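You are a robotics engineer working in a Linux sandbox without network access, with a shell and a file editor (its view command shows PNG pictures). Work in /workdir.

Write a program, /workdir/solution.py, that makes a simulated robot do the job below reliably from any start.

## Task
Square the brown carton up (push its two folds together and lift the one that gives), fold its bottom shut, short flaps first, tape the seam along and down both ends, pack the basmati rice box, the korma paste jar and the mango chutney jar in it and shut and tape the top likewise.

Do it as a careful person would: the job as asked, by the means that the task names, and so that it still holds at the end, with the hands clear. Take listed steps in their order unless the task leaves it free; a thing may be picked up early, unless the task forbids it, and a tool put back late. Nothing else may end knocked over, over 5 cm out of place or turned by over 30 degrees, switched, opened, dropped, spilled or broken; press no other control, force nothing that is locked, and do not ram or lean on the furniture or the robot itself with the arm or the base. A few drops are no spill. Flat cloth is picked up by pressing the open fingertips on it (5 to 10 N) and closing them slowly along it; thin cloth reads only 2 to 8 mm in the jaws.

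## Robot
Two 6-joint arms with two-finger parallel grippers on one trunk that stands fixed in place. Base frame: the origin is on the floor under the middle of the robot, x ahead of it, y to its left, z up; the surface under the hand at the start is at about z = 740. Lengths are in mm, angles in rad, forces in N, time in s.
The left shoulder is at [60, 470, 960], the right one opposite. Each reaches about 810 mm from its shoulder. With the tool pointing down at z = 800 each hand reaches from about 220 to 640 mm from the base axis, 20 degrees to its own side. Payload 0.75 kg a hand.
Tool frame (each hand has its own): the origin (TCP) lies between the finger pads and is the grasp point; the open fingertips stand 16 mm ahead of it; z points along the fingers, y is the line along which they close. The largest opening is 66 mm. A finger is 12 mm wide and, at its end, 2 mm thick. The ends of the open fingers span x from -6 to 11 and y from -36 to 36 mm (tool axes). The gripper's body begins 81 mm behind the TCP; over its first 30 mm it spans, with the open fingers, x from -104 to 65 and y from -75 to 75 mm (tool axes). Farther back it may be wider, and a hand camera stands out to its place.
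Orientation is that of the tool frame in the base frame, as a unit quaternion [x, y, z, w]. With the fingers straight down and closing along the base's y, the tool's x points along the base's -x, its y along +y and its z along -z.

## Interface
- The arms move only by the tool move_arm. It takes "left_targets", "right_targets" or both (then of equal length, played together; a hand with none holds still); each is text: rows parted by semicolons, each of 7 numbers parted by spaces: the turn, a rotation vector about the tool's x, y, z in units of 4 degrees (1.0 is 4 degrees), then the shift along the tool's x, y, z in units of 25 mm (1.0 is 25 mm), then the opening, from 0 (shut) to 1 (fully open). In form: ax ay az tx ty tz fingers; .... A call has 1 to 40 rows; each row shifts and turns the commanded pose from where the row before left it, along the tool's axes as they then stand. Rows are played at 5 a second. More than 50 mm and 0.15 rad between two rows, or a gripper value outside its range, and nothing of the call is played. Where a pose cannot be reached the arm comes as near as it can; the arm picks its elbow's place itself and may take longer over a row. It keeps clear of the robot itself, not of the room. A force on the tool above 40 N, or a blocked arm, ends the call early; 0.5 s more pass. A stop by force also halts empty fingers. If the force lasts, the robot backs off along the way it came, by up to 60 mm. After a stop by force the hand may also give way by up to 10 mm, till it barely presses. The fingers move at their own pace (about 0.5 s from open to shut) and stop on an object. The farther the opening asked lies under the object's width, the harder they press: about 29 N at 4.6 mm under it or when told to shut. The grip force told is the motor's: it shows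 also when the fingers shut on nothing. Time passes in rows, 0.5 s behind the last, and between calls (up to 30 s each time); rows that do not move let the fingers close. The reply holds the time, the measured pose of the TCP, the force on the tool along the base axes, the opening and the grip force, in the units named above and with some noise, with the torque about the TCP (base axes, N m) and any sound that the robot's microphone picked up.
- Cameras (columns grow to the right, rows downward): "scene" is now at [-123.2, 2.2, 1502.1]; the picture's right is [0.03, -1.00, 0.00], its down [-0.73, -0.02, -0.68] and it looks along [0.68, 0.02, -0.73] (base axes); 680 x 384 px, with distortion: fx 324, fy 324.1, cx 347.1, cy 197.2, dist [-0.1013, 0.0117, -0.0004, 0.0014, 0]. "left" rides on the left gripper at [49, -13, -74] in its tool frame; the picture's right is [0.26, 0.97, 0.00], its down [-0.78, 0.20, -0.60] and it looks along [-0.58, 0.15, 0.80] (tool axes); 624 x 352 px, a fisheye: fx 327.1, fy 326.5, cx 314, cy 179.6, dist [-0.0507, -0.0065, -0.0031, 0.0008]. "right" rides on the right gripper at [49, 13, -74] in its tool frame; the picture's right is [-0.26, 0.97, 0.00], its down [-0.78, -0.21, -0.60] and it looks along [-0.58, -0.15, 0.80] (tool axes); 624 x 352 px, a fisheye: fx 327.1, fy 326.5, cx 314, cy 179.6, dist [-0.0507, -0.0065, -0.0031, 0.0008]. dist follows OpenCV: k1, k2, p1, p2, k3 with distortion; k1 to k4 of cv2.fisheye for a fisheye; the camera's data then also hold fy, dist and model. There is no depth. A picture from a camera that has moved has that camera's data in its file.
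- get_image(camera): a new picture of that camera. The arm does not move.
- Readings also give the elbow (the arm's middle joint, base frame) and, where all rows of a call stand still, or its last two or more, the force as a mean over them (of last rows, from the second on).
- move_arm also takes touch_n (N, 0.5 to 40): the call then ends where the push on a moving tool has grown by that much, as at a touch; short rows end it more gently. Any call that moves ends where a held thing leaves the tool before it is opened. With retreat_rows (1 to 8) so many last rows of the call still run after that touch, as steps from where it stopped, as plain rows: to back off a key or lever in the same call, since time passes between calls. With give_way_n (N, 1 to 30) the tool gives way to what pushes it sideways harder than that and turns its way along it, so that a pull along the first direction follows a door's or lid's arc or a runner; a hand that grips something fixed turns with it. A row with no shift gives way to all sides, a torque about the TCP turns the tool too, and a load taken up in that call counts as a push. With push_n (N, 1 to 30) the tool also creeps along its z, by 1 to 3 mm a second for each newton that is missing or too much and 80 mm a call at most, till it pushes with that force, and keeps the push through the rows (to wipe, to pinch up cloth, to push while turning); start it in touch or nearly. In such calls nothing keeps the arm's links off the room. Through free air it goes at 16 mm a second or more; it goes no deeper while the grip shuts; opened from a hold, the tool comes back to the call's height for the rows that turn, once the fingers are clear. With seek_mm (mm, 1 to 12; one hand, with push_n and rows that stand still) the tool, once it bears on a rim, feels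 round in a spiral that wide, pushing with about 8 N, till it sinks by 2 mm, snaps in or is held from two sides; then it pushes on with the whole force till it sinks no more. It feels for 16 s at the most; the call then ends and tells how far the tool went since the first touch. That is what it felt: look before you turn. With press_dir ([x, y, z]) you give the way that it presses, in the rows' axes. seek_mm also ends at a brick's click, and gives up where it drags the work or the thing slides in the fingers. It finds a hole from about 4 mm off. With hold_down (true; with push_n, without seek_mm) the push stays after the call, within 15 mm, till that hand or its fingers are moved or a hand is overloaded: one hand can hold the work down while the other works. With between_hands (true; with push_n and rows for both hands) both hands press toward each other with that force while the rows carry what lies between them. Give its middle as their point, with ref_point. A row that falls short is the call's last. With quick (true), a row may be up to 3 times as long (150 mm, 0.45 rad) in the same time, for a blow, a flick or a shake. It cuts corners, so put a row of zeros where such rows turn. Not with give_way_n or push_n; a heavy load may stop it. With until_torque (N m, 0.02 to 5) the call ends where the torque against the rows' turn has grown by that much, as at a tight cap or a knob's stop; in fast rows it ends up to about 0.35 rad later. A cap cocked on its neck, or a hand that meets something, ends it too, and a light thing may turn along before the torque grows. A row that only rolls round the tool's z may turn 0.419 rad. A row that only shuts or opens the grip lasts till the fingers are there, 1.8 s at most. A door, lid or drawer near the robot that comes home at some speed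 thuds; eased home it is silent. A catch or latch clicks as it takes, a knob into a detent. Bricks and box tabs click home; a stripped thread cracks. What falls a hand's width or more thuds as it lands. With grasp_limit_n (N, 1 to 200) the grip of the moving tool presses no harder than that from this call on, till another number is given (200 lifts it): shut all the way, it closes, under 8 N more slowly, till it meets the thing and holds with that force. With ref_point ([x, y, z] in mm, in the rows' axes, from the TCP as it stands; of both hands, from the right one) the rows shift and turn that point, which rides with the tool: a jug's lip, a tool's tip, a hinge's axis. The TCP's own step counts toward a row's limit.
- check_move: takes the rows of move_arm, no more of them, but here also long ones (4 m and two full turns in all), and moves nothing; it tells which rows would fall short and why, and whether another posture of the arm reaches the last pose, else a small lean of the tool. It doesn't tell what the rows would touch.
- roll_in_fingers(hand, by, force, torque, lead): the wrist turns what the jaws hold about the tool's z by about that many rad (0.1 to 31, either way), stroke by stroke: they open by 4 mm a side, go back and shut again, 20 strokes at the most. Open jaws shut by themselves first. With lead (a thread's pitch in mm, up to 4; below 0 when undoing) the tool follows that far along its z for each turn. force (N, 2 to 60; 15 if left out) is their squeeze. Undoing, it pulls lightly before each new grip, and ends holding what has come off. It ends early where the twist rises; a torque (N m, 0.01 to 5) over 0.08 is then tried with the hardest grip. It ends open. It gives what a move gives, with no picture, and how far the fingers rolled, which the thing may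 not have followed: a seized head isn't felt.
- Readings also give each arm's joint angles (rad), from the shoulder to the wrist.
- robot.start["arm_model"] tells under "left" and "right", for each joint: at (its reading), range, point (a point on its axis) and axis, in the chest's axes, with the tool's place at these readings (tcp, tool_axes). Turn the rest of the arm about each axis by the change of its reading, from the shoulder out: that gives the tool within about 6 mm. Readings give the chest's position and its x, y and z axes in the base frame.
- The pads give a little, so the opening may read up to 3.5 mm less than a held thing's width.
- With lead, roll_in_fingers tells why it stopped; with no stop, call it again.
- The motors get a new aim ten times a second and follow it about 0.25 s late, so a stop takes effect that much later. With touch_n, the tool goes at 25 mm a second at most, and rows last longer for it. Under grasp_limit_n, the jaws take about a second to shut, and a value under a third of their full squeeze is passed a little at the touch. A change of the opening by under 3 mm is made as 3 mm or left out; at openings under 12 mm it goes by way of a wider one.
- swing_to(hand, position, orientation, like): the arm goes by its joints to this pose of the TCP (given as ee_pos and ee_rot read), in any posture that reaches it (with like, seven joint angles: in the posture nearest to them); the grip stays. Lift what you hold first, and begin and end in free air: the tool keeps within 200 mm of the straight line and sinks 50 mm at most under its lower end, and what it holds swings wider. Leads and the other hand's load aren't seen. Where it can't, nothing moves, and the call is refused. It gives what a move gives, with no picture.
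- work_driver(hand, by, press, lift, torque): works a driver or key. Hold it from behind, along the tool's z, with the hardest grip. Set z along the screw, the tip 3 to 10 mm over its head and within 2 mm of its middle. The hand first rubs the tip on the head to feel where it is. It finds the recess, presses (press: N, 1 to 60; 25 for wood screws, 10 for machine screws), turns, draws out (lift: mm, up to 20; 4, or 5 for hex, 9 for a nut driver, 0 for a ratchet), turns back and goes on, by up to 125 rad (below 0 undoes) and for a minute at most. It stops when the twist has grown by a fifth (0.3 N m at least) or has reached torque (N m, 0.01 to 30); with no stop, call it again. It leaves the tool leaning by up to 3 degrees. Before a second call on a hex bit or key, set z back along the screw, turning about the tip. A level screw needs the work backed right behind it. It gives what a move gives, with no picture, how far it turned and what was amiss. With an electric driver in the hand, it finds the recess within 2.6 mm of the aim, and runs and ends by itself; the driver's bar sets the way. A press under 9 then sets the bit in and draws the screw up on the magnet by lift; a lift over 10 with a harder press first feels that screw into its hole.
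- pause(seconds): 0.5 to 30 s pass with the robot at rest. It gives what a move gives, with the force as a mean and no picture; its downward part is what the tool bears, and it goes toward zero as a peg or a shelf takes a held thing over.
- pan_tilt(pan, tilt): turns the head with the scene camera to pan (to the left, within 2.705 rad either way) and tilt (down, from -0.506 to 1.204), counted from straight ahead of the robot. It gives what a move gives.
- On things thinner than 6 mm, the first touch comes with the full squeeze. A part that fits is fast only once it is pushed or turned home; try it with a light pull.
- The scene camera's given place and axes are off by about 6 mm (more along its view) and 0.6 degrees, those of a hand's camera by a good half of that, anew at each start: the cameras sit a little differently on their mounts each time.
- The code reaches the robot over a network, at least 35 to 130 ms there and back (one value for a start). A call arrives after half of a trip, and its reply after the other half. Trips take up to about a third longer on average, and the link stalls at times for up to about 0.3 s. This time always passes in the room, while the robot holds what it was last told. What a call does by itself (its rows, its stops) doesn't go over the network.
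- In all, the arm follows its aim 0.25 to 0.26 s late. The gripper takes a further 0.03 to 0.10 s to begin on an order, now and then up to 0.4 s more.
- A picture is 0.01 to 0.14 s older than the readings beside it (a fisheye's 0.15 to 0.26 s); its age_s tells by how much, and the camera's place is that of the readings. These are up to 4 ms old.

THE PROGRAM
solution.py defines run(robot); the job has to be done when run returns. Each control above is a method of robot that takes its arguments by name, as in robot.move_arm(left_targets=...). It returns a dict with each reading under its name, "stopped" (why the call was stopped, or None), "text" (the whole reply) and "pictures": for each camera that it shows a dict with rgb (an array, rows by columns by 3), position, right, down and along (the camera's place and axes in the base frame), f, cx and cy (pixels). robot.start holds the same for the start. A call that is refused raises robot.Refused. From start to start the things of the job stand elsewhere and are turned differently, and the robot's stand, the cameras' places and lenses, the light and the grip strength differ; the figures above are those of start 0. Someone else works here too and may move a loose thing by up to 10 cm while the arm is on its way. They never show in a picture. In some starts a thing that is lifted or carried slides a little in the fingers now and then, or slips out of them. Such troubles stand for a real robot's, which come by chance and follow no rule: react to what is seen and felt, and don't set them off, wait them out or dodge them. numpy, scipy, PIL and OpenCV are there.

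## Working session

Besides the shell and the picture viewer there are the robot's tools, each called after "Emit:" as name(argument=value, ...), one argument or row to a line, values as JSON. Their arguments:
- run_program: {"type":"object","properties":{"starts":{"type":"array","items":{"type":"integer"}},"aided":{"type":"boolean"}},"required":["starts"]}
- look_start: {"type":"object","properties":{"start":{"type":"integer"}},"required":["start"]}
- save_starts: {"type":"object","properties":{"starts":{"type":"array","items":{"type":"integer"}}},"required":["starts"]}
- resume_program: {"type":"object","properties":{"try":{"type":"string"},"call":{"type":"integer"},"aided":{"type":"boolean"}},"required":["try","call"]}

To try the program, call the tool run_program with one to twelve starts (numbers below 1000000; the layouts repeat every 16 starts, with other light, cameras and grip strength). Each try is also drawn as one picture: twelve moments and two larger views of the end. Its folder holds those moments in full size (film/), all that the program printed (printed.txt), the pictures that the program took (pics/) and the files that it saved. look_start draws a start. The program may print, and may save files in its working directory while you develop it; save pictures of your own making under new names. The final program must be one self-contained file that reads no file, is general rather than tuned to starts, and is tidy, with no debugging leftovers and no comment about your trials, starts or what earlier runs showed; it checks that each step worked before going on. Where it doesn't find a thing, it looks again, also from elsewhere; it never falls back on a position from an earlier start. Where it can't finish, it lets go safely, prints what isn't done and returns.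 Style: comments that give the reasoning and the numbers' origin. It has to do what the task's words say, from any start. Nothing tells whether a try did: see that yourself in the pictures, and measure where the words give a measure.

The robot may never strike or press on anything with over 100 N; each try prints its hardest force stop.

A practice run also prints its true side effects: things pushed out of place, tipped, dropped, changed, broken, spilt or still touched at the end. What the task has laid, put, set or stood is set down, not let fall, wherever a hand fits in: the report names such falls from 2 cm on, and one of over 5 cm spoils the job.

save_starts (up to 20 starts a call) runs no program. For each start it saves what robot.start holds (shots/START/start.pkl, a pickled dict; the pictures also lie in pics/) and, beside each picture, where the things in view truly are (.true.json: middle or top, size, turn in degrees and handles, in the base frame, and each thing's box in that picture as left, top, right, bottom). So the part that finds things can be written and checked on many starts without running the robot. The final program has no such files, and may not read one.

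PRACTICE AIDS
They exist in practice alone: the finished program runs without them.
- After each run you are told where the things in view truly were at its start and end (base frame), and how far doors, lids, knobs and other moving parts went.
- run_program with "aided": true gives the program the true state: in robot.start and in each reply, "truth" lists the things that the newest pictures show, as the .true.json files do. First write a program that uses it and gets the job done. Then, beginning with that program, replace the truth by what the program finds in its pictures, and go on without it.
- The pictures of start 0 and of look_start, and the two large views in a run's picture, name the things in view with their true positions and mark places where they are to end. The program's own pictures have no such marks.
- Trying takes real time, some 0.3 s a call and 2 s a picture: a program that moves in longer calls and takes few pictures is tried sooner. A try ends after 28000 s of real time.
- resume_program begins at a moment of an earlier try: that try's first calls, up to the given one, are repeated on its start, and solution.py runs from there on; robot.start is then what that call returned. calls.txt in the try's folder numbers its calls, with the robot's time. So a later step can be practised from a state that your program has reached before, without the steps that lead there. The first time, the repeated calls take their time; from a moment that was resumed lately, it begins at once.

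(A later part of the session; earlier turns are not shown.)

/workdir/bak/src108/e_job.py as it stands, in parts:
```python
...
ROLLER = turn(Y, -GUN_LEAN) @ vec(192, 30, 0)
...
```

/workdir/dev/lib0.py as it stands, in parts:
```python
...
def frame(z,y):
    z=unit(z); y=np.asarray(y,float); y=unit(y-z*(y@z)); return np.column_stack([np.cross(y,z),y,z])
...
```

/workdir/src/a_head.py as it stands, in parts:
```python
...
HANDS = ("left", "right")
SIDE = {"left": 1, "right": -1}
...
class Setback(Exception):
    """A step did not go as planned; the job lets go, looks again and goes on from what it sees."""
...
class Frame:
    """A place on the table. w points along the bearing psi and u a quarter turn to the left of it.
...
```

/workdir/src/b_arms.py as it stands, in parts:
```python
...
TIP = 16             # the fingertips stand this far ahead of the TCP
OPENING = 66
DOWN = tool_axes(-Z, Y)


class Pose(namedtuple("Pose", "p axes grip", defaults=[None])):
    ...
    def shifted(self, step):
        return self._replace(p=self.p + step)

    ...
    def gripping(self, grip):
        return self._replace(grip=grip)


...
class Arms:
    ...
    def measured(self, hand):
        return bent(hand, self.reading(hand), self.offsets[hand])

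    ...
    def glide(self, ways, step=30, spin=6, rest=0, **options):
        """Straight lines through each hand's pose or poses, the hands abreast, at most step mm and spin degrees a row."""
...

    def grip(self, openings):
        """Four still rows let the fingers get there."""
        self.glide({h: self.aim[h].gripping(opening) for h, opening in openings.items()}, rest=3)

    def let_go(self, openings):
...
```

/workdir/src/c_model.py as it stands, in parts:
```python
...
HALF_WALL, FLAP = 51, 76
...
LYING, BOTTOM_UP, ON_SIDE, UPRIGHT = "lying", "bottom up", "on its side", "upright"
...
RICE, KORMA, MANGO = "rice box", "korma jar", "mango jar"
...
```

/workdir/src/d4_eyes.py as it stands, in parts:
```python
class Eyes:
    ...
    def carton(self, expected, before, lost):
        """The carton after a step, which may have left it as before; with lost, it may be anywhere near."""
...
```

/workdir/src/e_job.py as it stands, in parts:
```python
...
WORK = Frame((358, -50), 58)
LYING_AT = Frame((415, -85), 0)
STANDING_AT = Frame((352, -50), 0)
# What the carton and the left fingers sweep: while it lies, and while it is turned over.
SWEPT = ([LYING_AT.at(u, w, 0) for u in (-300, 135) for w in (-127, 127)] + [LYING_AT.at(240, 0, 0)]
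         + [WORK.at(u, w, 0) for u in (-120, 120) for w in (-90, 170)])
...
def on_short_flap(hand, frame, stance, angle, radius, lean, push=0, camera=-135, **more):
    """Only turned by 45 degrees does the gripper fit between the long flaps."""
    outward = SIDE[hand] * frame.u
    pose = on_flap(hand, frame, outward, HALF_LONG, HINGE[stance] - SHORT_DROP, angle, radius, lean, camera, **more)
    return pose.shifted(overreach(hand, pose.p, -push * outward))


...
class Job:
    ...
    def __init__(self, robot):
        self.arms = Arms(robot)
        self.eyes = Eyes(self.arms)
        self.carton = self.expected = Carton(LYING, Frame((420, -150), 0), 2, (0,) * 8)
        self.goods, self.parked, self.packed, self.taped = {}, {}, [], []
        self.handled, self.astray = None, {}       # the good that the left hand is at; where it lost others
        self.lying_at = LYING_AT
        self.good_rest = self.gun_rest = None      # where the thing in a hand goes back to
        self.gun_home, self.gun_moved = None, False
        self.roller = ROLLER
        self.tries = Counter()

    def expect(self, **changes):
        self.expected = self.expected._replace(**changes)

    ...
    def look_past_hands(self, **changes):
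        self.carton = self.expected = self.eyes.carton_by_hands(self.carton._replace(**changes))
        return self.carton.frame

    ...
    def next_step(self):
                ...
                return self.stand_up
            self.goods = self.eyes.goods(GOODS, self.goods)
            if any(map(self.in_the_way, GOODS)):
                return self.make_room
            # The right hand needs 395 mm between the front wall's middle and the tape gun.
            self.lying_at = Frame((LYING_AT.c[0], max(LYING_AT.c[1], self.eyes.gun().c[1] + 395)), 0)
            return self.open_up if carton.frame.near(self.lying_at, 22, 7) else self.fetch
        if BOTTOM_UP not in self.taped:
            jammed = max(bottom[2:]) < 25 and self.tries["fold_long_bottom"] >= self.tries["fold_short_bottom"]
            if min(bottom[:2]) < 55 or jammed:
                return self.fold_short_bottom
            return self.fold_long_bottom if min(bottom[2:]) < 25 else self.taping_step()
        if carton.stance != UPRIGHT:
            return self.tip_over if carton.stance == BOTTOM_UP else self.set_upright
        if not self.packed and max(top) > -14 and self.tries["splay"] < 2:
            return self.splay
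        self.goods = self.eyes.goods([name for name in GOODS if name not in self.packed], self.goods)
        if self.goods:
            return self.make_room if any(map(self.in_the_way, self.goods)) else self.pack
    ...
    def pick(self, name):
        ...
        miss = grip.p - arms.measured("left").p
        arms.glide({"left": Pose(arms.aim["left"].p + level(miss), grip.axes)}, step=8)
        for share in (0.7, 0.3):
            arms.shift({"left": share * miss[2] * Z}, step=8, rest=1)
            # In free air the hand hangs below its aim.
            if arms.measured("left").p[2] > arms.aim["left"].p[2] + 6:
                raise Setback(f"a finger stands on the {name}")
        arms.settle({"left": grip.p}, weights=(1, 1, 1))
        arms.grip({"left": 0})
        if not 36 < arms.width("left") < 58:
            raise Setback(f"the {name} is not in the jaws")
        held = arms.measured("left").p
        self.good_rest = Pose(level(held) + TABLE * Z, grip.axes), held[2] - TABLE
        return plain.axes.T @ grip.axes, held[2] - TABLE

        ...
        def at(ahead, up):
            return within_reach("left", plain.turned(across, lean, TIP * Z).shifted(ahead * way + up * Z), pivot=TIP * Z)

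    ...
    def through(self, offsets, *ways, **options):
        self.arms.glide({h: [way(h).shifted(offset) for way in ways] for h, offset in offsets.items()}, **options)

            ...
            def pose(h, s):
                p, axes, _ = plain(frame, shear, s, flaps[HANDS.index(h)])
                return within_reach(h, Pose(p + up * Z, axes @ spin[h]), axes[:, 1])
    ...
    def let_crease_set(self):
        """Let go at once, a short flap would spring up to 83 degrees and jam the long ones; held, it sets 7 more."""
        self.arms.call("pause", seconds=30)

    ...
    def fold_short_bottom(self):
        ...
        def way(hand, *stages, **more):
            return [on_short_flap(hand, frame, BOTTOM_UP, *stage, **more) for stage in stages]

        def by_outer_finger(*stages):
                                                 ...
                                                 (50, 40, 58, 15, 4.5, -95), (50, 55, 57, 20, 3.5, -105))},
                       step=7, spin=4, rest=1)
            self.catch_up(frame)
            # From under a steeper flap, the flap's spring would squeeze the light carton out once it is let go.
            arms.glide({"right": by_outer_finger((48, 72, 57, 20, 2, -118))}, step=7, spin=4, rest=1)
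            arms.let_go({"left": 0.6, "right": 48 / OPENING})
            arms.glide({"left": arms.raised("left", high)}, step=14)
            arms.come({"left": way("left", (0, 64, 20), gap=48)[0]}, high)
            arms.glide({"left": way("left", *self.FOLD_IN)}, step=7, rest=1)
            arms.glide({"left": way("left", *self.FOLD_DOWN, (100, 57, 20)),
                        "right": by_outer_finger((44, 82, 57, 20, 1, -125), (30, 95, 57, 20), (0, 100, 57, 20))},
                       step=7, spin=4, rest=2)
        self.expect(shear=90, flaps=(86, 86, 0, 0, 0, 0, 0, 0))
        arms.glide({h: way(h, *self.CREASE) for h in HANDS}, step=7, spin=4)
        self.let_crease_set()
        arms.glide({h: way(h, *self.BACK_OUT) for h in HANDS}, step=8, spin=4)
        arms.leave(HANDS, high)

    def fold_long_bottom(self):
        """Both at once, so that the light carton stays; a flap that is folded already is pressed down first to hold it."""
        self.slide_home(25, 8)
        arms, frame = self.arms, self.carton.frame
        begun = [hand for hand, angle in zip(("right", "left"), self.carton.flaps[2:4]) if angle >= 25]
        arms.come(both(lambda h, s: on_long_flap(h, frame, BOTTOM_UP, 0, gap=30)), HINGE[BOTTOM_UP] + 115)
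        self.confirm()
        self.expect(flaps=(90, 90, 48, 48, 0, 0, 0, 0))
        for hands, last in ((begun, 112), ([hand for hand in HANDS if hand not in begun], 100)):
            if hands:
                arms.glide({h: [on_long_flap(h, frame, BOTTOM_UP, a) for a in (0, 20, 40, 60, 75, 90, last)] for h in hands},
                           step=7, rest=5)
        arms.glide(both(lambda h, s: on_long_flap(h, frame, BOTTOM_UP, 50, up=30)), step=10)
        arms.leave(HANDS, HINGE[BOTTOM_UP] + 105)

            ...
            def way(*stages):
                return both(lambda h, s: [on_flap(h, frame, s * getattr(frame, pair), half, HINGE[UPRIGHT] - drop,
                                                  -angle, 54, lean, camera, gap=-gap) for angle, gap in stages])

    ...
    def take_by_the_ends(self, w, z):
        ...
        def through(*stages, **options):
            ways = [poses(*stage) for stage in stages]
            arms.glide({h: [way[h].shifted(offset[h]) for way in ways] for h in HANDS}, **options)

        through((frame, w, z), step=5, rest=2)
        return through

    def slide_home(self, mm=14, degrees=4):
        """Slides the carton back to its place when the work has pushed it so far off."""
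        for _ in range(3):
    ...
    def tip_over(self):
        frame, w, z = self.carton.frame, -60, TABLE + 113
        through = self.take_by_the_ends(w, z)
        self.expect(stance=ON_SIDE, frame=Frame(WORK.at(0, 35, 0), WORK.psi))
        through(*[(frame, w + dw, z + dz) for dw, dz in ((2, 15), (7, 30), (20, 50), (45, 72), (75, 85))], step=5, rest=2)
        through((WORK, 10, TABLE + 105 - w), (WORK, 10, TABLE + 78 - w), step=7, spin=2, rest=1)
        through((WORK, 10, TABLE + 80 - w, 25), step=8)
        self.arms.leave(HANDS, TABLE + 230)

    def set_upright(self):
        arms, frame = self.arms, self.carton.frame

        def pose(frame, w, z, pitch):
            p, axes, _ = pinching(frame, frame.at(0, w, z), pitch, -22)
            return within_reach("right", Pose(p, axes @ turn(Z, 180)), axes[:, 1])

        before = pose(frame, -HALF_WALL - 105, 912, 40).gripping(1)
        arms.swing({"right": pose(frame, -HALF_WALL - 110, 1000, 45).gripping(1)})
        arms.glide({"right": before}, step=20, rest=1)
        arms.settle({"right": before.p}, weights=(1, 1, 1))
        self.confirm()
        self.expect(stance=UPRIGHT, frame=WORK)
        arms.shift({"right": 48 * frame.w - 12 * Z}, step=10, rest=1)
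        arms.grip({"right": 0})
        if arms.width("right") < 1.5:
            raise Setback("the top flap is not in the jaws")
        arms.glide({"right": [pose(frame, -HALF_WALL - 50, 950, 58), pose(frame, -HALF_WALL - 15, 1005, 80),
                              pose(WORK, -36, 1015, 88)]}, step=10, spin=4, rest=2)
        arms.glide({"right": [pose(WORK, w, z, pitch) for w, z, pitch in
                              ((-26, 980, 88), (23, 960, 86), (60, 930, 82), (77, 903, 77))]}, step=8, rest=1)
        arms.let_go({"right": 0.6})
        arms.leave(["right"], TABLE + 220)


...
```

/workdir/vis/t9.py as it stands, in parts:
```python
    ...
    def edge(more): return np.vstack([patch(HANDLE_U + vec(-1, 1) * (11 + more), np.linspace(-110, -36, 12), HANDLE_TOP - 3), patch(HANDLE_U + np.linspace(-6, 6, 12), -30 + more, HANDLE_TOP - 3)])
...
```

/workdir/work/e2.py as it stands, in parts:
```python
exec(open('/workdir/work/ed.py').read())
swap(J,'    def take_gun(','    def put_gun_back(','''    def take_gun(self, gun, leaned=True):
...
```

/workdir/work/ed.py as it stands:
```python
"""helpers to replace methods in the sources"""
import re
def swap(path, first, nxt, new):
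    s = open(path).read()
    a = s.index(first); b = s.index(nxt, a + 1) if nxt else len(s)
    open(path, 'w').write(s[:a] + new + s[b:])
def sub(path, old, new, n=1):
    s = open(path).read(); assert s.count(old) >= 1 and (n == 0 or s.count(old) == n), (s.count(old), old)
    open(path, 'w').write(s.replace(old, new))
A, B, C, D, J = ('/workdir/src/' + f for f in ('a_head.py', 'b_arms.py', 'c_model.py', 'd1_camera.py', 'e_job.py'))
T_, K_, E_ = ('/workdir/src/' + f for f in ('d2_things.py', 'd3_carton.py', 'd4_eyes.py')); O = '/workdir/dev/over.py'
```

```bash
cd /workdir && for f in runs/1[3-7]*/log.txt; do awk -v n=$f '/^== [0-9]+ fold_short/{f=1;next} f&&/\] carton [0-9]/{print n, $0; f=0} /^!!/{f=0}' $f; done | sed 's/runs.\([^/]*\).*flaps \[ *\([0-9]*\) *\([0-9]*\).*true.*\[ *\([0-9-]*\) *\([0-9-]*\).*/\1 \2 \3 \4 \5/' | awk '{m=$2<$3?$2:$3; if (m<80) print}' | cut -c1-60
```

```text
131_start43 28 20 27 15
131_start53 32 20 27 15
131_start53 36 20 32 16
131_start53 40 20 34 17
148_start77 76 36 37 34
148_start77 76 44 37 33
149_start43 84 60 84 58
149_start64 88 64 85 63
149_start73 80 56 81 56
155_start76 16 100 102 102
155_start76 16 100 100 101
155_start76 16 100 100 100
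155_start76 16 100 98 98
155_start76 16 100 98 98
155_start76 16 100 97 98
155_start76 20 100 99 100
155_start76 20 100 99 99
157_start113 4 44 1 44
```

```bash
cd /workdir && cp -r src bak/src171 && cat > /tmp/e.py <<'EOF'
exec(open('/workdir/work/ed.py').read())
# A
sub(B,'''    def grip(self, openings):
        """Four still rows let the fingers get there."""
        self.glide({h: self.aim[h].gripping(opening) for h, opening in openings.items()}, rest=3)
''','''    def grip(self, openings, force=FULL_GRIP):
        """Four still rows let the fingers get there."""
        self.glide({h: self.aim[h].gripping(opening) for h, opening in openings.items()}, rest=3, grasp_limit_n=force)
''')
sub(B,'''OPENING = 66
''','''OPENING = 66
FULL_GRIP = 200      # as a limit on the squeeze, this many N mean none
''')
sub(J,'''        arms.grip({"left": 0})
        if not 36''','''        # The full squeeze, up to 33 N, can crush the rice's thin box.
        arms.grip({"left": 0}, 20 if name == RICE else FULL_GRIP)
        if not 36''')
# B
sub(J,'''STANDING_AT = Frame((352, -50), 0)
''','''STANDING_AT = Frame((352, -50), 0)
TIPPED_AT = Frame(WORK.at(0, 35, 0), WORK.psi)
''')
sub(J,'''            arms.glide({h: [way[h].shifted(offset[h]) for way in ways] for h in HANDS}, **options)

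        through((frame, w, z), step=5, rest=2)
''','''            arms.glide({h: [way[h].shifted(offset[h]) for way in ways] for h in HANDS}, **options)
            kept_off = sum(SIDE[h] * frame.u @ (arms.measured(h).p - arms.aim[h].p) for h in HANDS)
            if len(stages[-1]) == 3 and kept_off < 17:
                raise Setback("the carton is not between the fingertips")

        through((frame, w, z), step=5, rest=2)
''')
sub(J,'''frame=Frame(WORK.at(0, 35, 0), WORK.psi))''','''frame=TIPPED_AT)''')
sub(J,'''        arms.glide({"right": [pose(frame, -HALF_WALL - 50, 950, 58), pose(frame, -HALF_WALL - 15, 1005, 80),
                              pose(WORK, -36, 1015, 88)]}, step=10, spin=4, rest=2)
''','''        # The carton is drawn to its place first, for the arm can lift it high enough only there.
        arms.glide({"right": [pose(TIPPED_AT, -HALF_WALL - w, z, pitch) for w, z, pitch in
                              ((57, 903, 40), (50, 950, 58), (15, 1005, 80), (20, 1015, 88))]}, step=10, spin=4, rest=2)
''')
# C
sub(J,'''        self.roller = ROLLER
        self.tries''','''        self.roller = ROLLER
        self.creased = False                       # the short bottom flaps, since the long ones were last pushed
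        self.tries''')
sub(J,'''            jammed = max(bottom[2:]) < 25 and self.tries["fold_long_bottom"] >= self.tries["fold_short_bottom"]
            if min(bottom[:2]) < 55 or jammed:
''','''            if min(bottom[:2]) < 70 or (max(bottom[2:]) < 25 and not self.creased):
''')
sub(J,'''            return [on_short_flap(hand, frame, BOTTOM_UP, *stage, **more) for stage in stages]
''','''            return [on_short_flap(hand, self.carton.frame, BOTTOM_UP, *stage, **more) for stage in stages]
''')
sub(J,'''            arms.glide({"left": way("left", *self.FOLD_IN)}, step=7, rest=1)
''','''            arms.glide({"left": way("left", *self.FOLD_IN)}, step=7, rest=1)
            # A stiff crease lets the carton slide by up to 20 mm, which would bring a fingertip past its flap's edge.
            self.look_past_hands(shear=90, flaps=(52, 72, 0, 0, 0, 0, 0, 0))
''')
sub(J,'''        self.expect(shear=90, flaps=(86, 86, 0, 0, 0, 0, 0, 0))
        arms.glide({h: way(h, *self.CREASE) for h in HANDS}, step=7, spin=4)
        self.let_crease_set()
''','''        self.look_past_hands(shear=90, flaps=(104, 104, 0, 0, 0, 0, 0, 0))
        self.expect(flaps=(86, 86, 0, 0, 0, 0, 0, 0))
        arms.glide({h: way(h, *self.CREASE) for h in HANDS}, step=7, spin=4)
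        self.let_crease_set()
        self.creased = True
''')
sub(J,'''        self.expect(flaps=(90, 90, 48, 48, 0, 0, 0, 0))
''','''        self.expect(flaps=(90, 90, 48, 48, 0, 0, 0, 0))
        self.creased = False
''')
EOF
python3 /tmp/e.py && ./bld from=171_start153@189 last=11 patience=99; grep -n "through(" src/e_job.py; python3 - <<'EOF'
import re,glob,numpy as np
# squeeze in slide_home and tip_over
vals=[]
for f in glob.glob('/workdir/runs/1[4-7]*/log.txt'):
    L=open(f).read().split('\n'); step=''
    for i,l in enumerate(L):
        if l.startswith('== '): step=l.split()[2] if len(l.split())>2 else ''
        if 'carton_by_hands' in l and step in('tip_over','splay','tape','fold_long_bottom'):
            out=[]
            for m in L[i+1:i+4]:
                r=re.findall(r'[lr] \[([^\]]*)\] e\[([^\]]*)\]',m)
                if len(r)==2:
                    p=[np.array(x[0].split(),float) for x in r]; e=[np.array(x[1].split(),float) for x in r]
                    u=np.array([-.85,.53,0]); out.append((round((p[0]-p[1])@u),round((e[0]-e[1])@u)))
            if len(out)==3 and out[0][0]>235 and out[0][0]<275: vals.append((step,f[14:26],[o[1] for o in out]))
for st in ('tip_over','splay','tape','fold_long_bottom'):
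    v=np.array([x[2] for x in vals if x[0]==st])
    if len(v): print(st,len(v),np.sort(v,0)[:4].T.tolist(),np.median(v,0))
EOF
```

```text
426:    def through(self, offsets, *ways, **options):
500:        self.through(offsets, stage(0, 14), step=7, rest=1)
502:        self.through(offsets, stage(8, push), stage(12, push), step=6, rest=3)
503:        self.through(offsets, stage(20, 0.85 * push), stage(36, 14), step=6, rest=2)
507:            self.through(offsets, stage(48, 9), stage(62, 7), stage(76, 6), stage(90, 5), step=8, spin=3, rest=2)
508:            self.through(offsets, stage(75, 3), stage(58, 1), stage(42), step=12, spin=4)
509:            self.through(offsets, stage(40, gap=45, up=15), step=12, rest=1)
511:            self.through(offsets, stage(15, 8), stage(0, 5), stage(0, gap=10, up=15), step=7)
1018:        def through(*stages, **options):
1025:        through((frame, w, z), step=5, rest=2)
1037:            through((WORK, 4, z), step=6, spin=2, rest=1)
1038:            through((WORK, 4, z, 25), step=7)
1046:        through(*[(frame, w + dw, z + dz) for dw, dz in ((2, 15), (7, 30), (20, 50), (45, 72), (75, 85))], step=5, rest=2)
1047:        through((WORK, 10, TABLE + 105 - w), (WORK, 10, TABLE + 78 - w), step=7, spin=2, rest=1)
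1048:        through((WORK, 10, TABLE + 80 - w, 25), step=8)
tip_over 46 [[39, 39, 40, 40], [1, 2, 39, 39], [-1, -1, 39, 39]] [41. 41. 41.]
tape 65 [[39, 40, 40, 40], [39, 40, 40, 40], [-4, -4, -3, -3]] [42. 42. -1.]
fold_long_bottom 1 [[40], [42], [-3]] [40. 42. -3.]
```

Emit:
resume_program(
  try="171_start153",
  call=189,
  aided=true,
)

```text
start 153: the program ran to its end; ended at 473 s after 40 calls; force stops 0; side effects: none; picture: runs/172_start153/film.png
truly, at the start (base frame, mm): basmati rice box middle [588.0, 188.0, 773.0], turned -128.0 degrees; brown carton inside top [424.0, -82.0, 818.0], turned -109.0 degrees; korma paste jar middle [471.0, 200.0, 773.0], turned 116.0 degrees; mango chutney jar middle [387.0, 139.0, 773.0], turned -82.0 degrees; brown carton front bottom flap middle [382.0, -67.0, 742.0], turned to 0.0 degrees (shut 90.0, open 0.0); brown carton left bottom flap middle [398.0, -35.0, 748.0], turned to 0.0 degrees (shut 90.0, open 0.0); brown carton back bottom flap middle [333.0, -209.0, 751.0], turned to 0.0 degrees (shut 90.0, open 0.0); lid middle [387.0, 139.0, 802.0], turned -82.0 degrees; brown carton left wall middle [478.0, -63.0, 748.0], turned to 2.0 degrees (shut 90.0, open 0.0); brown carton back wall middle [417.0, -238.0, 751.0], turned to 178.0 degrees (shut 90.0, open 0.0); brown carton left top flap middle [558.0, -91.0, 748.0], turned to 0.0 degrees (shut 90.0, open 0.0); brown carton front top flap middle [550.0, -126.0, 742.0], turned to 0.0 degrees (shut 90.0, open 0.0); lid middle [471.0, 200.0, 802.0], turned 116.0 degrees; brown carton back top flap middle [501.0, -267.0, 751.0], turned to 0.0 degrees (shut 90.0, open 0.0); carton leaflet middle [728.0, -167.0, 873.0], turned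 -90.0 degrees; red tape gun middle [447.0, -453.0, 769.0], turned 15.0 degrees
truly, at the end (base frame, mm): brown carton middle [321.0, -125.0, 866.0], turned -29.0 degrees; basmati rice box middle [283.0, 233.0, 773.0], turned 91.0 degrees; brown carton inside top [359.0, -58.0, 911.0], turned -29.0 degrees; korma paste jar middle [502.0, 233.0, 773.0], turned 118.0 degrees; mango chutney jar middle [366.0, 223.0, 773.0], turned -83.0 degrees; wooden bead middle [380.0, 456.0, 752.0], turned 90.0 degrees; wooden bead middle [380.0, 518.0, 752.0], turned 90.0 degrees; gold star middle [445.0, 395.0, 777.0], turned -90.0 degrees; red tape gun middle [447.0, -453.0, 769.0], turned 15.0 degrees; wooden bead middle [380.0, 580.0, 752.0], turned 90.0 degrees; wooden bead middle [442.0, 487.0, 752.0], turned 90.0 degrees; wooden bead middle [442.0, 549.0, 752.0], turned 90.0 degrees; lid middle [366.0, 223.0, 802.0], turned -83.0 degrees; white candle middle [532.0, 468.0, 773.0], turned 90.0 degrees; white candle middle [532.0, 513.0, 773.0], turned 90.0 degrees; red candle middle [532.0, 423.0, 773.0], turned 90.0 degrees
truly, parts that move: brown carton front bottom flap turns from 90 (shut) to 0 (open) degrees: 0 at the start, -0.4 to 90.5 on the way, 48.3 at the end; brown carton left bottom flap turns from 90 (shut) to 0 (open) degrees: 0 at the start, 0 to 150.4 on the way, 91.1 at the end; brown carton back bottom flap turns from 90 (shut) to 0 (open) degrees: 0 at the start, -2.6 to 90.5 on the way, 48.2 at the end; brown carton left wall turns from 90 (shut) to 0 (open) degrees: 2 at the start, 2 to 135 on the way, 90 at the end; brown carton back wall turns from 90 (shut) to 0 (open) degrees: 178 at the start, 45 to 178 on the way, 90 at the end; brown carton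 left top flap turns from 90 (shut) to 0 (open) degrees: 0 at the start, -0.7 to 0 on the way, -0.7 at the end; brown carton front top flap turns from 90 (shut) to 0 (open) degrees: 0 at the start, -1.6 to 8.4 on the way, 1.4 at the end; brown carton back top flap turns from 90 (shut) to 0 (open) degrees: 0 at the start, -0.6 to 5.1 on the way, -0.6 at the end
```

```bash
cd /workdir && W=190 ./sl 153 10 11 | tail -36
```

```text
 [199] carton_by_hands 0.6s: bottom up [358. -50.] psi 58.9 sh 88 flaps [0 0 0 0 0 0 0 0] | err [-2.7 0.4] -1.5 true sh 90 [2 0 0 -1 -1 0 8 0] tilt 0
 [200] l [262 8 970] e[-4 -1 -3] F[-6 6 6] w2.5 | r [452 -111 978] e[1 -1 -2] F[10 8 13] w2.5 | (354,-50) 59 btf=2 lbf=2 lw=93
 [201] carton_by_hands 0.6s: bottom up [356.1 -51.9] psi 58.4 sh 92 flaps [0 0 0 0 0 0 0 0] | err [-3. -0.4] -0.8 true sh 93 [2 0 0 -1 -1 0 1 2] tilt 0
 [202] l [263 8 970] e[-9 -4 2] F[0 -4 16] w2.5 | r [451 -110 978] e[9 -9 -2] F[11 5 11] w2.5 | (354,-50) 59 btf=2 lbf=3 lw=93
 [203] r [401 -74 965] e[10 -11 -6] F[-3 -7 1] w50.8 | (353,-52) 60 ftf=3 lbf=2 lw=93 rbf=60
 [204] r [401 -67 952] e[9 -8 -4] F[1 -3 4] w47.9 | (354,-51) 60 ftf=2 lbf=2 lw=92 rbf=74
 [205] l [262 6 962] e[1 0 -6] F[0 2 2] w39.2 | r [401 -68 953] e[0 0 -3] F[-11 -10 0] w47.5 | (354,-51) 60 ftf=2 lw=92 rbf=74
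 [206] l [261 6 1025] e[0 0 -12] F[-6 12 -6] w39.2 | (354,-51) 60 ftf=2 lw=92 rbf=74
 [207] l [180 138 1030] e[0 0 -7] F[3 -10 2] | (354,-51) 60 ftf=2 lw=92 rbf=74
 [208] l [216 33 990] e[-1 -1 -2] F[0 -1 4] | (354,-51) 60 ftf=2 lw=92 rbf=74
 [209] l [292 -13 963] e[-12 0 -4] F[-8 10 3] | (360,-59) 60 ftf=3 lbf=48 lw=87 rbf=75
 [210] carton_by_hands 0.2s: bottom up [360.7 -57.1] psi 58.2 sh 90 flaps [52 72 0 0 0 0 0 0] | err [0.1 2.1] -1.4 true sh 87 [48 75 0 -1 -1 0 3 0] tilt 0
 [211] l [308 -28 923] e[-3 -1 -1] F[2 -5 6] | r [406 -86 907] e[-4 2 -15] F[14 13 2] | (361,-59) 61 ftf=2 lbf=99 lw=88 rbf=111
 [212] carton_by_hands 0.1s: bottom up [371.3 -62.7] psi 60.0 sh 90 flaps [104 104 0 0 0 0 0 0] | err [-10.5 1.5] -1.2 true sh 88 [99 111 0 -1 -1 0 2 0] tilt 0
 [213] l [300 -3 884] e[30 5 1] F[20 -23 9] | r [434 -87 877] e[-39 37 -6] F[-19 -3 2] | (368,-46) 61 btf=5 ftf=-2 lbf=150 lw=85 rbf=149
 [215] l [311 -25 932] e[0 3 -24] F[2 -2 -5] | r [429 -98 944] e[-2 0 -12] F[-8 -7 -3] | (366,-57) 59 lbf=97 lw=87 rbf=97
 [216] l [262 69 1026] e[1 -1 -11] F[6 -11 3] | r [354 -175 1023] e[0 1 -14] F[9 8 2] | (366,-57) 59 lbf=97 lw=87 rbf=97
 [217] l [303 470 1057] e[41 400 20] F[8 0 4] | 
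 [218] r [302 -469 1057] e[-52 -294 20] F[7 0 2] | 
-- @218
 carton score 848.97
 [219] carton 6.6s: bottom up [366.7 -59. ] psi 59.1 sh 86 flaps [96 96 0 0 0 0 0 0] | err [-1.9 -1.1] 0.2 true sh 87 [97 97 0 -1 -1 0 1 0] tilt 0
== 11 fold_long_bottom @218 t=444 real 378
 [220] l [330 138 1024] e[-3 4 -8] F[-5 6 -2] | r [256 -249 1030] e[-1 -1 -2] F[1 0 4] | (366,-57) 59 lbf=97 lw=87 rbf=97
 [221] l [404 49 987] e[1 1 -4] F[1 -1 4] | r [331 -167 989] e[1 -1 -2] F[1 0 4] | (366,-57) 59 lbf=97 lw=87 rbf=97
 [222] carton_by_hands 0.3s: bottom up [368.6 -59.6] psi 58.3 sh 90 flaps [96 96 0 0 0 0 0 0] | err [-3.8 -0.8] -0.7 true sh 87 [97 97 0 -1 -1 0 1 0] tilt 0
 [223] l [378 -18 934] e[21 11 7] F[5 1 12] | r [380 -91 934] e[3 -2 7] F[1 -3 15] | (370,-56) 58 lbf=97 lw=87 rbf=97
 [224] l [364 -12 977] e[-1 2 -27] F[0 -1 -6] | r [367 -104 985] e[-1 0 -19] F[1 1 -6] | (359,-58) 61 bbf=48 fbf=48
 [225] l [305 77 1010] e[-1 -2 -12] F[7 -10 2] | r [298 -188 1015] e[1 0 -7] F[6 6 0] | (359,-58) 61 bbf=48 fbf=48
 [226] l [302 469 1057] e[-5 390 35] F[8 0 2] | 
 [227] r [302 -469 1056] e[5 -281 34] F[6 0 2] | 
-- @227
 carton score 1037.93
 [228] carton 0.9s: bottom up [359.5 -61.1] psi 60.7 sh 90 flaps [90 90 48 48 0 0 0 0] | err [-2.3 -2.3] -0.2 true sh 90 [91 90 48 48 -1 0 1 -1] tilt 0
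 [229] tape_on 0.0s: (0, 0, 0)
== enough @ 229
```

```bash
cd /workdir && cat > /tmp/e.py <<'EOF'
exec(open('/workdir/work/ed.py').read())
sub(J,'''        self.look_past_hands(shear=90, flaps=(104, 104, 0, 0, 0, 0, 0, 0))
        self.expect(flaps=(86, 86, 0, 0, 0, 0, 0, 0))
''','''        self.expect(shear=90, flaps=(86, 86, 0, 0, 0, 0, 0, 0))
''')
EOF
python3 /tmp/e.py && ./bld from=171_start162@298 last=17 patience=3
```

```text
(no output)
```

Emit:
resume_program(
  try="171_start162",
  call=298,
  aided=true,
)

```text
start 162: the program ran to its end; ended at 695 s after 29 calls; force stops 0; side effects: none; picture: runs/173_start162/film.png
truly, at the start (base frame, mm): brown carton middle [401.0, -248.0, 742.0], turned -102.0 degrees; basmati rice box middle [400.0, 43.0, 773.0], turned 103.0 degrees; brown carton inside top [357.0, -239.0, 818.0], turned -102.0 degrees; korma paste jar middle [312.0, 194.0, 773.0], turned 125.0 degrees; mango chutney jar middle [545.0, 93.0, 773.0], turned -130.0 degrees; lid middle [312.0, 194.0, 802.0], turned 125.0 degrees; lid middle [545.0, 93.0, 802.0], turned -130.0 degrees; gold star middle [395.0, 245.0, 777.0], turned -90.0 degrees; brown carton left bottom flap middle [325.0, -196.0, 748.0], turned to 0.0 degrees (shut 90.0, open 0.0); brown carton left wall middle [408.0, -214.0, 748.0], turned to 2.0 degrees (shut 90.0, open 0.0); brown carton front bottom flap middle [314.0, -229.0, 742.0], turned to 0.0 degrees (shut 90.0, open 0.0); red candle middle [482.0, 273.0, 773.0], turned 90.0 degrees; brown carton left top flap middle [491.0, -232.0, 748.0], turned to 0.0 degrees (shut 90.0, open 0.0); wooden bead middle [330.0, 306.0, 752.0], turned 90.0 degrees; brown carton front top flap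 middle [487.0, -267.0, 742.0], turned to 0.0 degrees (shut 90.0, open 0.0); white candle middle [527.0, 273.0, 773.0], turned 90.0 degrees
truly, at the end (base frame, mm): brown carton middle [398.0, 2.0, 792.0], turned -31.0 degrees; basmati rice box middle [518.0, 179.0, 773.0], turned 179.0 degrees; brown carton inside top [358.0, -64.0, 748.0], turned -31.0 degrees; korma paste jar middle [312.0, 194.0, 773.0], turned 125.0 degrees; mango chutney jar middle [266.0, 134.0, 773.0], turned -153.0 degrees; wooden bead middle [330.0, 430.0, 752.0], turned 90.0 degrees; wooden bead middle [330.0, 368.0, 752.0], turned 90.0 degrees; wooden bead middle [392.0, 399.0, 752.0], turned 90.0 degrees; red candle middle [482.0, 408.0, 773.0], turned 90.0 degrees; wooden bead middle [392.0, 337.0, 752.0], turned 90.0 degrees; wooden bead middle [330.0, 306.0, 752.0], turned 90.0 degrees; white candle middle [482.0, 363.0, 773.0], turned 90.0 degrees; red tree stand middle [435.0, 610.0, 855.0], turned -90.0 degrees; red candle middle [527.0, 408.0, 773.0], turned 90.0 degrees; red tape gun middle [463.0, -616.0, 769.0], turned 9.0 degrees; white candle middle [482.0, 318.0, 773.0], turned 90.0 degrees
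truly, parts that move: brown carton left bottom flap turns from 90 (shut) to 0 (open) degrees: 0 at the start, -0.4 to 150.2 on the way, 90.7 at the end; brown carton left wall turns from 90 (shut) to 0 (open) degrees: 2 at the start, 2 to 135 on the way, 88.8 at the end; brown carton front bottom flap turns from 90 (shut) to 0 (open) degrees: 0 at the start, -2.4 to 90.5 on the way, 90.3 at the end; brown carton left top flap turns from 90 (shut) to 0 (open) degrees: 0 at the start, -79.4 to 0 on the way, -40 at the end; brown carton front top flap turns from 90 (shut) to 0 (open) degrees: 0 at the start, -76.1 to 26.9 on the way, -38.2 at the end; brown carton back bottom flap turns from 90 (shut) to 0 (open) degrees: 0 at the start, -2.6 to 90.6 on the way, 90.4 at the end; brown carton back wall turns from 90 (shut) to 0 (open) degrees: 178 at the start, 45 to 178 on the way, 91.2 at the end; brown carton back top flap turns from 90 (shut) to 0 (open) degrees: 0 at the start, -80.7 to 5.6 on the way, -40.9 at the end
```

```bash
cd /workdir && W=190 ./sl 162 16 17 | head -44
```

```text
== 16 set_upright @298 t=621 real 560
 [300] r [341 -94 996] e[-1 -3 -4] F[-1 -1 3] w65.6 | (453,29) 50 ftf=11 ltf=-15 lw=89
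 [301] r [345 -88 909] e[0 -1 -3] F[1 0 4] w65.6 | (453,29) 50 ftf=11 ltf=-15 lw=89
 [302] carton_by_hands 0.3s: on its side [444.4 32.1] psi 50.7 sh 90 flaps [90 90 90 90 0 0 0 0] | err [8.2 -2.8] 0.7 true sh 89 [92 93 90 90 -15 0 11 1] tilt 0
 [303] r [373 -55 892] e[-3 -5 -8] F[-4 -7 2] w65.6 | (453,29) 50 ftf=11 ltf=-15 lw=89
 [304] r [375 -52 897] e[-1 -2 -3] F[-4 -3 5] w15.1 | (458,35) 49 ftf=3 ltf=-15 lw=89
 [305] r [339 -83 1007] e[0 -2 -8] F[-10 -10 -5] w2.3 | (311,-141) 58 t13 ftf=-11 ltf=-15 lw=89
 [306] r [401 15 916] e[2 0 13] F[0 -2 16] w2.6 | (369,-50) 58 t12 ftf=23 ltf=-15 lw=89
 [307] r [401 12 897] e[0 -3 -6] F[-5 -4 2] w39.6 | (362,-60) 58 ftf=2 ltf=-15 lw=89
 [308] r [336 -76 945] e[-2 -1 -15] F[9 9 -1] w39.6 | (362,-60) 58 ftf=2 ltf=-15 lw=89
 [309] r [303 -469 1057] e[-35 -394 97] F[6 1 2] w39.6 | 
-- @309
 carton score 548.27
 [310] carton 0.6s: upright [359.9 -57.8] psi 59.2 sh 90 flaps [90 90 90 90 0 0 0 0] | err [3. 0.6] 0.9 true sh 89 [91 93 90 90 -15 0 2 1] tilt 1
== 17 splay @309 t=647 real 584
 [311] l [240 89 958] e[-1 5 -7] F[-3 8 -1] | r [351 -183 959] e[-3 -5 -6] F[-7 -6 0] | (362,-60) 58 ftf=2 ltf=-15 lw=89 rbf=92
 [312] l [286 -14 907] e[-2 1 -4] F[1 -1 4] | r [432 -103 907] e[1 -2 -4] F[1 1 4] | (362,-60) 58 ftf=2 ltf=-15 lw=89 rbf=92
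 [313] l [226 31 866] e[8 4 -7] F[5 -9 2] | r [491 -133 870] e[-11 10 -3] F[-13 -6 4] | (365,-60) 59 ftf=2 ltf=-79 lw=89 rtf=-72
 [314] l [258 5 904] e[-2 3 -8] F[-4 10 0] | r [459 -120 891] e[0 -3 -21] F[15 11 -2] | (364,-62) 59 ftf=2 ltf=-40 lw=89 rtf=-36
 [315] l [218 104 954] e[1 1 -11] F[4 -9 1] | r [376 -189 953] e[-1 1 -12] F[10 8 -1] | (364,-62) 59 ftf=2 ltf=-40 lw=89 rtf=-36
 [316] l [302 470 1056] e[85 367 91] F[8 -1 1] | 
 [317] r [303 -469 1057] e[-74 -279 92] F[7 0 3] | 
 carton score 716.43
 [318] carton 0.8s: upright [360.6 -58.8] psi 60.2 sh 90 flaps [90 90 90 90 -39 -31 0 0] | err [5. 0.3] 1.3 true sh 89 [91 92 90 90 -40 -36 2 1] tilt 1
 [319] l [322 80 958] e[-3 5 -7] F[-5 6 -1] | r [270 -192 964] e[0 -2 -1] F[1 0 4] | (364,-62) 59 ftf=2 ltf=-40 lw=89 rtf=-36
 [320] l [383 -14 910] e[-3 2 -4] F[-10 12 1] | r [336 -104 912] e[0 -2 -2] F[1 1 5] | (365,-62) 59 ftf=2 ltf=-40 lw=89 rtf=-36
 [321] l [409 42 869] e[-18 -16 4] F[-2 -5 9] | r [294 -171 868] e[0 4 3] F[1 3 8] | (359,-65) 59 btf=-81 ftf=-76 ltf=-40 lw=89 rtf=-36
 [322] l [399 16 907] e[-2 3 -8] F[-12 12 -2] | r [318 -135 909] e[-2 -5 -7] F[-5 -6 -1] | (360,-65) 59 btf=-41 ftf=-38 ltf=-40 lw=89 rtf=-36
 [323] l [335 102 951] e[-1 1 -14] F[9 -10 0] | r [253 -217 959] e[0 1 -6] F[4 6 1] | (360,-65) 59 btf=-41 ftf=-38 ltf=-40 lw=89 rtf=-36
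 [324] l [302 468 1056] e[-34 368 91] F[8 0 2] | 
 [325] r [299 -469 1052] e[46 -251 87] F[-1 1 -6] | 
-- @325
 carton score 803.65
 [326] carton 0.9s: upright [355.9 -60.9] psi 60.2 sh 90 flaps [90 90 90 90 -35 -35 -40 -40] | err [5.1 1.2] 1.3 true sh 89 [91 91 90 90 -40 -36 -38 -41] tilt 1
 rice box score 1.01
 korma jar score 1.01
 mango jar score 0.76
 [327] goods 0.4s: r [516.8 185.8 0. ] -1 err [-1.2 6.8] -0 z 773 tilt 0 | k [310. 196. 0.] 0 err [-2. 2.] 0 z 773 tilt 0 | m [268. 135. 0.] 0 err [2. 1.] 0 z 773 tilt 0
== enough @ 327
```

```bash
cd /workdir && ./bld patience=99 loud=tape:1
```

```text
(no output)
```

Emit:
run_program(
  starts=[158,162,163,164,165,166,167,168,169,170,171,172],
  aided=true,
)

```text
start 158: the program ran to its end; ended at 1071 s after 483 calls; force stops 0; side effects: none; picture: runs/174_start158/film.png
truly, at the start (base frame, mm): basmati rice box middle [484.0, 146.0, 773.0], turned 132.0 degrees; brown carton inside top [400.0, -105.0, 818.0], turned -90.0 degrees; korma paste jar middle [313.0, 103.0, 773.0], turned 172.0 degrees; mango chutney jar middle [619.0, 138.0, 773.0], turned -79.0 degrees; lid middle [313.0, 103.0, 802.0], turned 172.0 degrees; brown carton front bottom flap middle [356.0, -105.0, 742.0], turned to 0.0 degrees (shut 90.0, open 0.0); brown carton left bottom flap middle [360.0, -70.0, 748.0], turned to 0.0 degrees (shut 90.0, open 0.0); brown carton back bottom flap middle [356.0, -255.0, 751.0], turned to 0.0 degrees (shut 90.0, open 0.0); brown carton left wall middle [445.0, -70.0, 748.0], turned to 2.0 degrees (shut 90.0, open 0.0); brown carton back wall middle [445.0, -255.0, 751.0], turned to 178.0 degrees (shut 90.0, open 0.0); brown carton left top flap middle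 [530.0, -70.0, 748.0], turned to 0.0 degrees (shut 90.0, open 0.0); brown carton front top flap middle [534.0, -105.0, 742.0], turned to 0.0 degrees (shut 90.0, open 0.0); brown carton back top flap middle [534.0, -255.0, 751.0], turned to 0.0 degrees (shut 90.0, open 0.0); gold star middle [445.0, 345.0, 777.0], turned -90.0 degrees; lid middle [619.0, 138.0, 802.0], turned -79.0 degrees
truly, at the end (base frame, mm): brown carton middle [396.0, 13.0, 792.0], turned -31.0 degrees; wooden bead middle [380.0, 468.0, 752.0], turned 90.0 degrees; wooden bead middle [380.0, 530.0, 752.0], turned 90.0 degrees; wooden bead middle [380.0, 406.0, 752.0], turned 90.0 degrees; wooden bead middle [442.0, 499.0, 752.0], turned 90.0 degrees; wooden bead middle [442.0, 437.0, 752.0], turned 90.0 degrees; red tape gun middle [460.0, -519.0, 769.0], turned 10.0 degrees; gold star middle [445.0, 345.0, 777.0], turned -90.0 degrees; white candle middle [532.0, 463.0, 773.0], turned 90.0 degrees; red candle middle [532.0, 508.0, 773.0], turned 90.0 degrees; white candle middle [532.0, 418.0, 773.0], turned 90.0 degrees; red candle middle [532.0, 373.0, 773.0], turned 90.0 degrees; red candle middle [577.0, 463.0, 773.0], turned 90.0 degrees; red candle middle [577.0, 508.0, 773.0], turned 90.0 degrees; white candle middle [577.0, 418.0, 773.0], turned 90.0 degrees; candle holder middle [555.0, 440.0, 748.0], turned -90.0 degrees
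truly, parts that move: brown carton front bottom flap turns from 90 (shut) to 0 (open) degrees: 0 at the start, 0 to 90.4 on the way, 90 at the end; brown carton left bottom flap turns from 90 (shut) to 0 (open) degrees: 0 at the start, 0 to 151 on the way, 90 at the end; brown carton back bottom flap turns from 90 (shut) to 0 (open) degrees: 0 at the start, -2.6 to 90.5 on the way, 90 at the end; brown carton left wall turns from 90 (shut) to 0 (open) degrees: 2 at the start, 2 to 135 on the way, 89.1 at the end; brown carton back wall turns from 90 (shut) to 0 (open) degrees: 178 at the start, 45 to 178 on the way, 90.9 at the end; brown carton left top flap turns from 90 (shut) to 0 (open) degrees: 0 at the start, -73.5 to 109.4 on the way, 90 at the end; brown carton front top flap turns from 90 (shut) to 0 (open) degrees: 0 at the start, -73.7 to 90.4 on the way, 90.3 at the end; brown carton back top flap turns from 90 (shut) to 0 (open) degrees: 0 at the start, -77.9 to 90.6 on the way, 90.2 at the end

start 162: the program ran to its end; ended at 759 s after 378 calls; force stops 0; side effects: none; picture: runs/174_start162/film.png
truly, at the start (base frame, mm): brown carton middle [401.0, -248.0, 742.0], turned -102.0 degrees; basmati rice box middle [400.0, 43.0, 773.0], turned 103.0 degrees; brown carton inside top [357.0, -239.0, 818.0], turned -102.0 degrees; korma paste jar middle [312.0, 194.0, 773.0], turned 125.0 degrees; mango chutney jar middle [545.0, 93.0, 773.0], turned -130.0 degrees; lid middle [312.0, 194.0, 802.0], turned 125.0 degrees; lid middle [545.0, 93.0, 802.0], turned -130.0 degrees; gold star middle [395.0, 245.0, 777.0], turned -90.0 degrees; brown carton left bottom flap middle [325.0, -196.0, 748.0], turned to 0.0 degrees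 (shut 90.0, open 0.0); brown carton left wall middle [408.0, -214.0, 748.0], turned to 2.0 degrees (shut 90.0, open 0.0); brown carton front bottom flap middle [314.0, -229.0, 742.0], turned to 0.0 degrees (shut 90.0, open 0.0); red candle middle [482.0, 273.0, 773.0], turned 90.0 degrees; brown carton left top flap middle [491.0, -232.0, 748.0], turned to 0.0 degrees (shut 90.0, open 0.0); wooden bead middle [330.0, 306.0, 752.0], turned 90.0 degrees; brown carton front top flap middle [487.0, -267.0, 742.0], turned to 0.0 degrees (shut 90.0, open 0.0); white candle middle [527.0, 273.0, 773.0], turned 90.0 degrees
truly, at the end (base frame, mm): brown carton middle [483.0, 120.0, 742.0], turned -31.0 degrees; basmati rice box middle [583.0, 235.0, 773.0], turned 149.0 degrees; brown carton inside top [460.0, 82.0, 818.0], turned -31.0 degrees; korma paste jar middle [312.0, 194.0, 773.0], turned 125.0 degrees; mango chutney jar middle [265.0, 134.0, 773.0], turned -155.0 degrees; wooden bead middle [330.0, 430.0, 752.0], turned 90.0 degrees; wooden bead middle [330.0, 368.0, 752.0], turned 90.0 degrees; wooden bead middle [392.0, 399.0, 752.0], turned 90.0 degrees; red candle middle [474.0, 428.0, 773.0], turned 104.0 degrees; wooden bead middle [392.0, 337.0, 752.0], turned 90.0 degrees; wooden bead middle [330.0, 306.0, 752.0], turned 90.0 degrees; white candle middle [482.0, 384.0, 773.0], turned 101.0 degrees; brown carton left top flap middle [434.0, 250.0, 819.0], turned to 0.8 degrees (shut 90.0, open 0.0); red tree stand middle [435.0, 610.0, 855.0], turned -90.0 degrees; red candle middle [518.0, 436.0, 773.0], turned 100.0 degrees; white candle middle [489.0, 339.0, 773.0], turned 98.0 degrees
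truly, parts that move: brown carton left bottom flap turns from 90 (shut) to 0 (open) degrees: 0 at the start, 0 to 150 on the way, 90 at the end; brown carton left wall turns from 90 (shut) to 0 (open) degrees: 2 at the start, 2 to 135 on the way, 88.7 at the end; brown carton front bottom flap turns from 90 (shut) to 0 (open) degrees: 0 at the start, -0.8 to 90.4 on the way, 90.2 at the end; brown carton left top flap turns from 90 (shut) to 0 (open) degrees: 0 at the start, -0.5 to 0.8 on the way, 0.8 at the end; brown carton front top flap turns from 90 (shut) to 0 (open) degrees: 0 at the start, -2.3 to 9.7 on the way, 2.1 at the end; brown carton back bottom flap turns from 90 (shut) to 0 (open) degrees: 0 at the start, -3.4 to 90.4 on the way, 90.3 at the end; brown carton back wall turns from 90 (shut) to 0 (open) degrees: 178 at the start, 45 to 178 on the way, 91.3 at the end; brown carton back top flap turns from 90 (shut) to 0 (open) degrees: 0 at the start, -1 to 5.7 on the way, 0.2 at the end

start 163: the program ran to its end; ended at 994 s after 436 calls; force stops 0; side effects: none; picture: runs/174_start163/film.png
truly, at the start (base frame, mm): brown carton middle [445.0, -55.0, 742.0], turned -90.0 degrees; basmati rice box middle [561.0, 149.0, 773.0], turned 129.0 degrees; brown carton inside top [400.0, -55.0, 818.0], turned -90.0 degrees; korma paste jar middle [395.0, 218.0, 773.0], turned 142.0 degrees; mango chutney jar middle [500.0, 273.0, 773.0], turned -144.0 degrees; lid middle [395.0, 218.0, 802.0], turned 142.0 degrees; lid middle [500.0, 273.0, 802.0], turned -144.0 degrees; brown carton left bottom flap middle [360.0, -20.0, 748.0], turned to 0.0 degrees (shut 90.0, open 0.0); brown carton front bottom flap middle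 [356.0, -55.0, 742.0], turned to 0.0 degrees (shut 90.0, open 0.0); brown carton left wall middle [445.0, -20.0, 748.0], turned to 2.0 degrees (shut 90.0, open 0.0); brown carton back bottom flap middle [356.0, -205.0, 751.0], turned to 0.0 degrees (shut 90.0, open 0.0); gold star middle [445.0, 395.0, 777.0], turned -90.0 degrees; brown carton back wall middle [445.0, -205.0, 751.0], turned to 178.0 degrees (shut 90.0, open 0.0); wooden bead middle [380.0, 456.0, 752.0], turned 90.0 degrees; brown carton left top flap middle [530.0, -20.0, 748.0], turned to 0.0 degrees (shut 90.0, open 0.0); red candle middle [532.0, 423.0, 773.0], turned 90.0 degrees
truly, at the end (base frame, mm): brown carton middle [392.0, 10.0, 792.0], turned -32.0 degrees; wooden bead middle [380.0, 456.0, 752.0], turned 90.0 degrees; wooden bead middle [380.0, 518.0, 752.0], turned 90.0 degrees; gold star middle [445.0, 395.0, 777.0], turned -90.0 degrees; wooden bead middle [380.0, 580.0, 752.0], turned 90.0 degrees; wooden bead middle [442.0, 487.0, 752.0], turned 90.0 degrees; wooden bead middle [442.0, 549.0, 752.0], turned 90.0 degrees; red tape gun middle [458.0, -470.0, 769.0], turned 10.0 degrees; white candle middle [532.0, 468.0, 773.0], turned 90.0 degrees; red candle middle [532.0, 423.0, 773.0], turned 90.0 degrees; white candle middle [532.0, 513.0, 773.0], turned 90.0 degrees; red candle middle [532.0, 558.0, 773.0], turned 90.0 degrees; white candle middle [577.0, 468.0, 773.0], turned 90.0 degrees; white candle middle [577.0, 423.0, 773.0], turned 90.0 degrees; red candle middle [577.0, 513.0, 773.0], turned 90.0 degrees; candle holder middle [555.0, 490.0, 748.0], turned -90.0 degrees
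truly, parts that move: brown carton left bottom flap turns from 90 (shut) to 0 (open) degrees: 0 at the start, 0 to 150.4 on the way, 89.7 at the end; brown carton front bottom flap turns from 90 (shut) to 0 (open) degrees: 0 at the start, 0 to 90.5 on the way, 90 at the end; brown carton left wall turns from 90 (shut) to 0 (open) degrees: 2 at the start, 2 to 135 on the way, 88.4 at the end; brown carton back bottom flap turns from 90 (shut) to 0 (open) degrees: 0 at the start, -2.5 to 90.5 on the way, 90 at the end; brown carton back wall turns from 90 (shut) to 0 (open) degrees: 178 at the start, 45 to 178 on the way, 91.6 at the end; brown carton left top flap turns from 90 (shut) to 0 (open) degrees: 0 at the start, -74.1 to 109.3 on the way, 90 at the end; brown carton front top flap turns from 90 (shut) to 0 (open) degrees: 0 at the start, -75.8 to 90.3 on the way, 90.3 at the end; brown carton back top flap turns from 90 (shut) to 0 (open) degrees: 0 at the start, -74.7 to 90.4 on the way, 90.2 at the end

start 164: the program ran to its end; ended at 1220 s after 606 calls; force stops 0; side effects: none; picture: runs/174_start164/film.png
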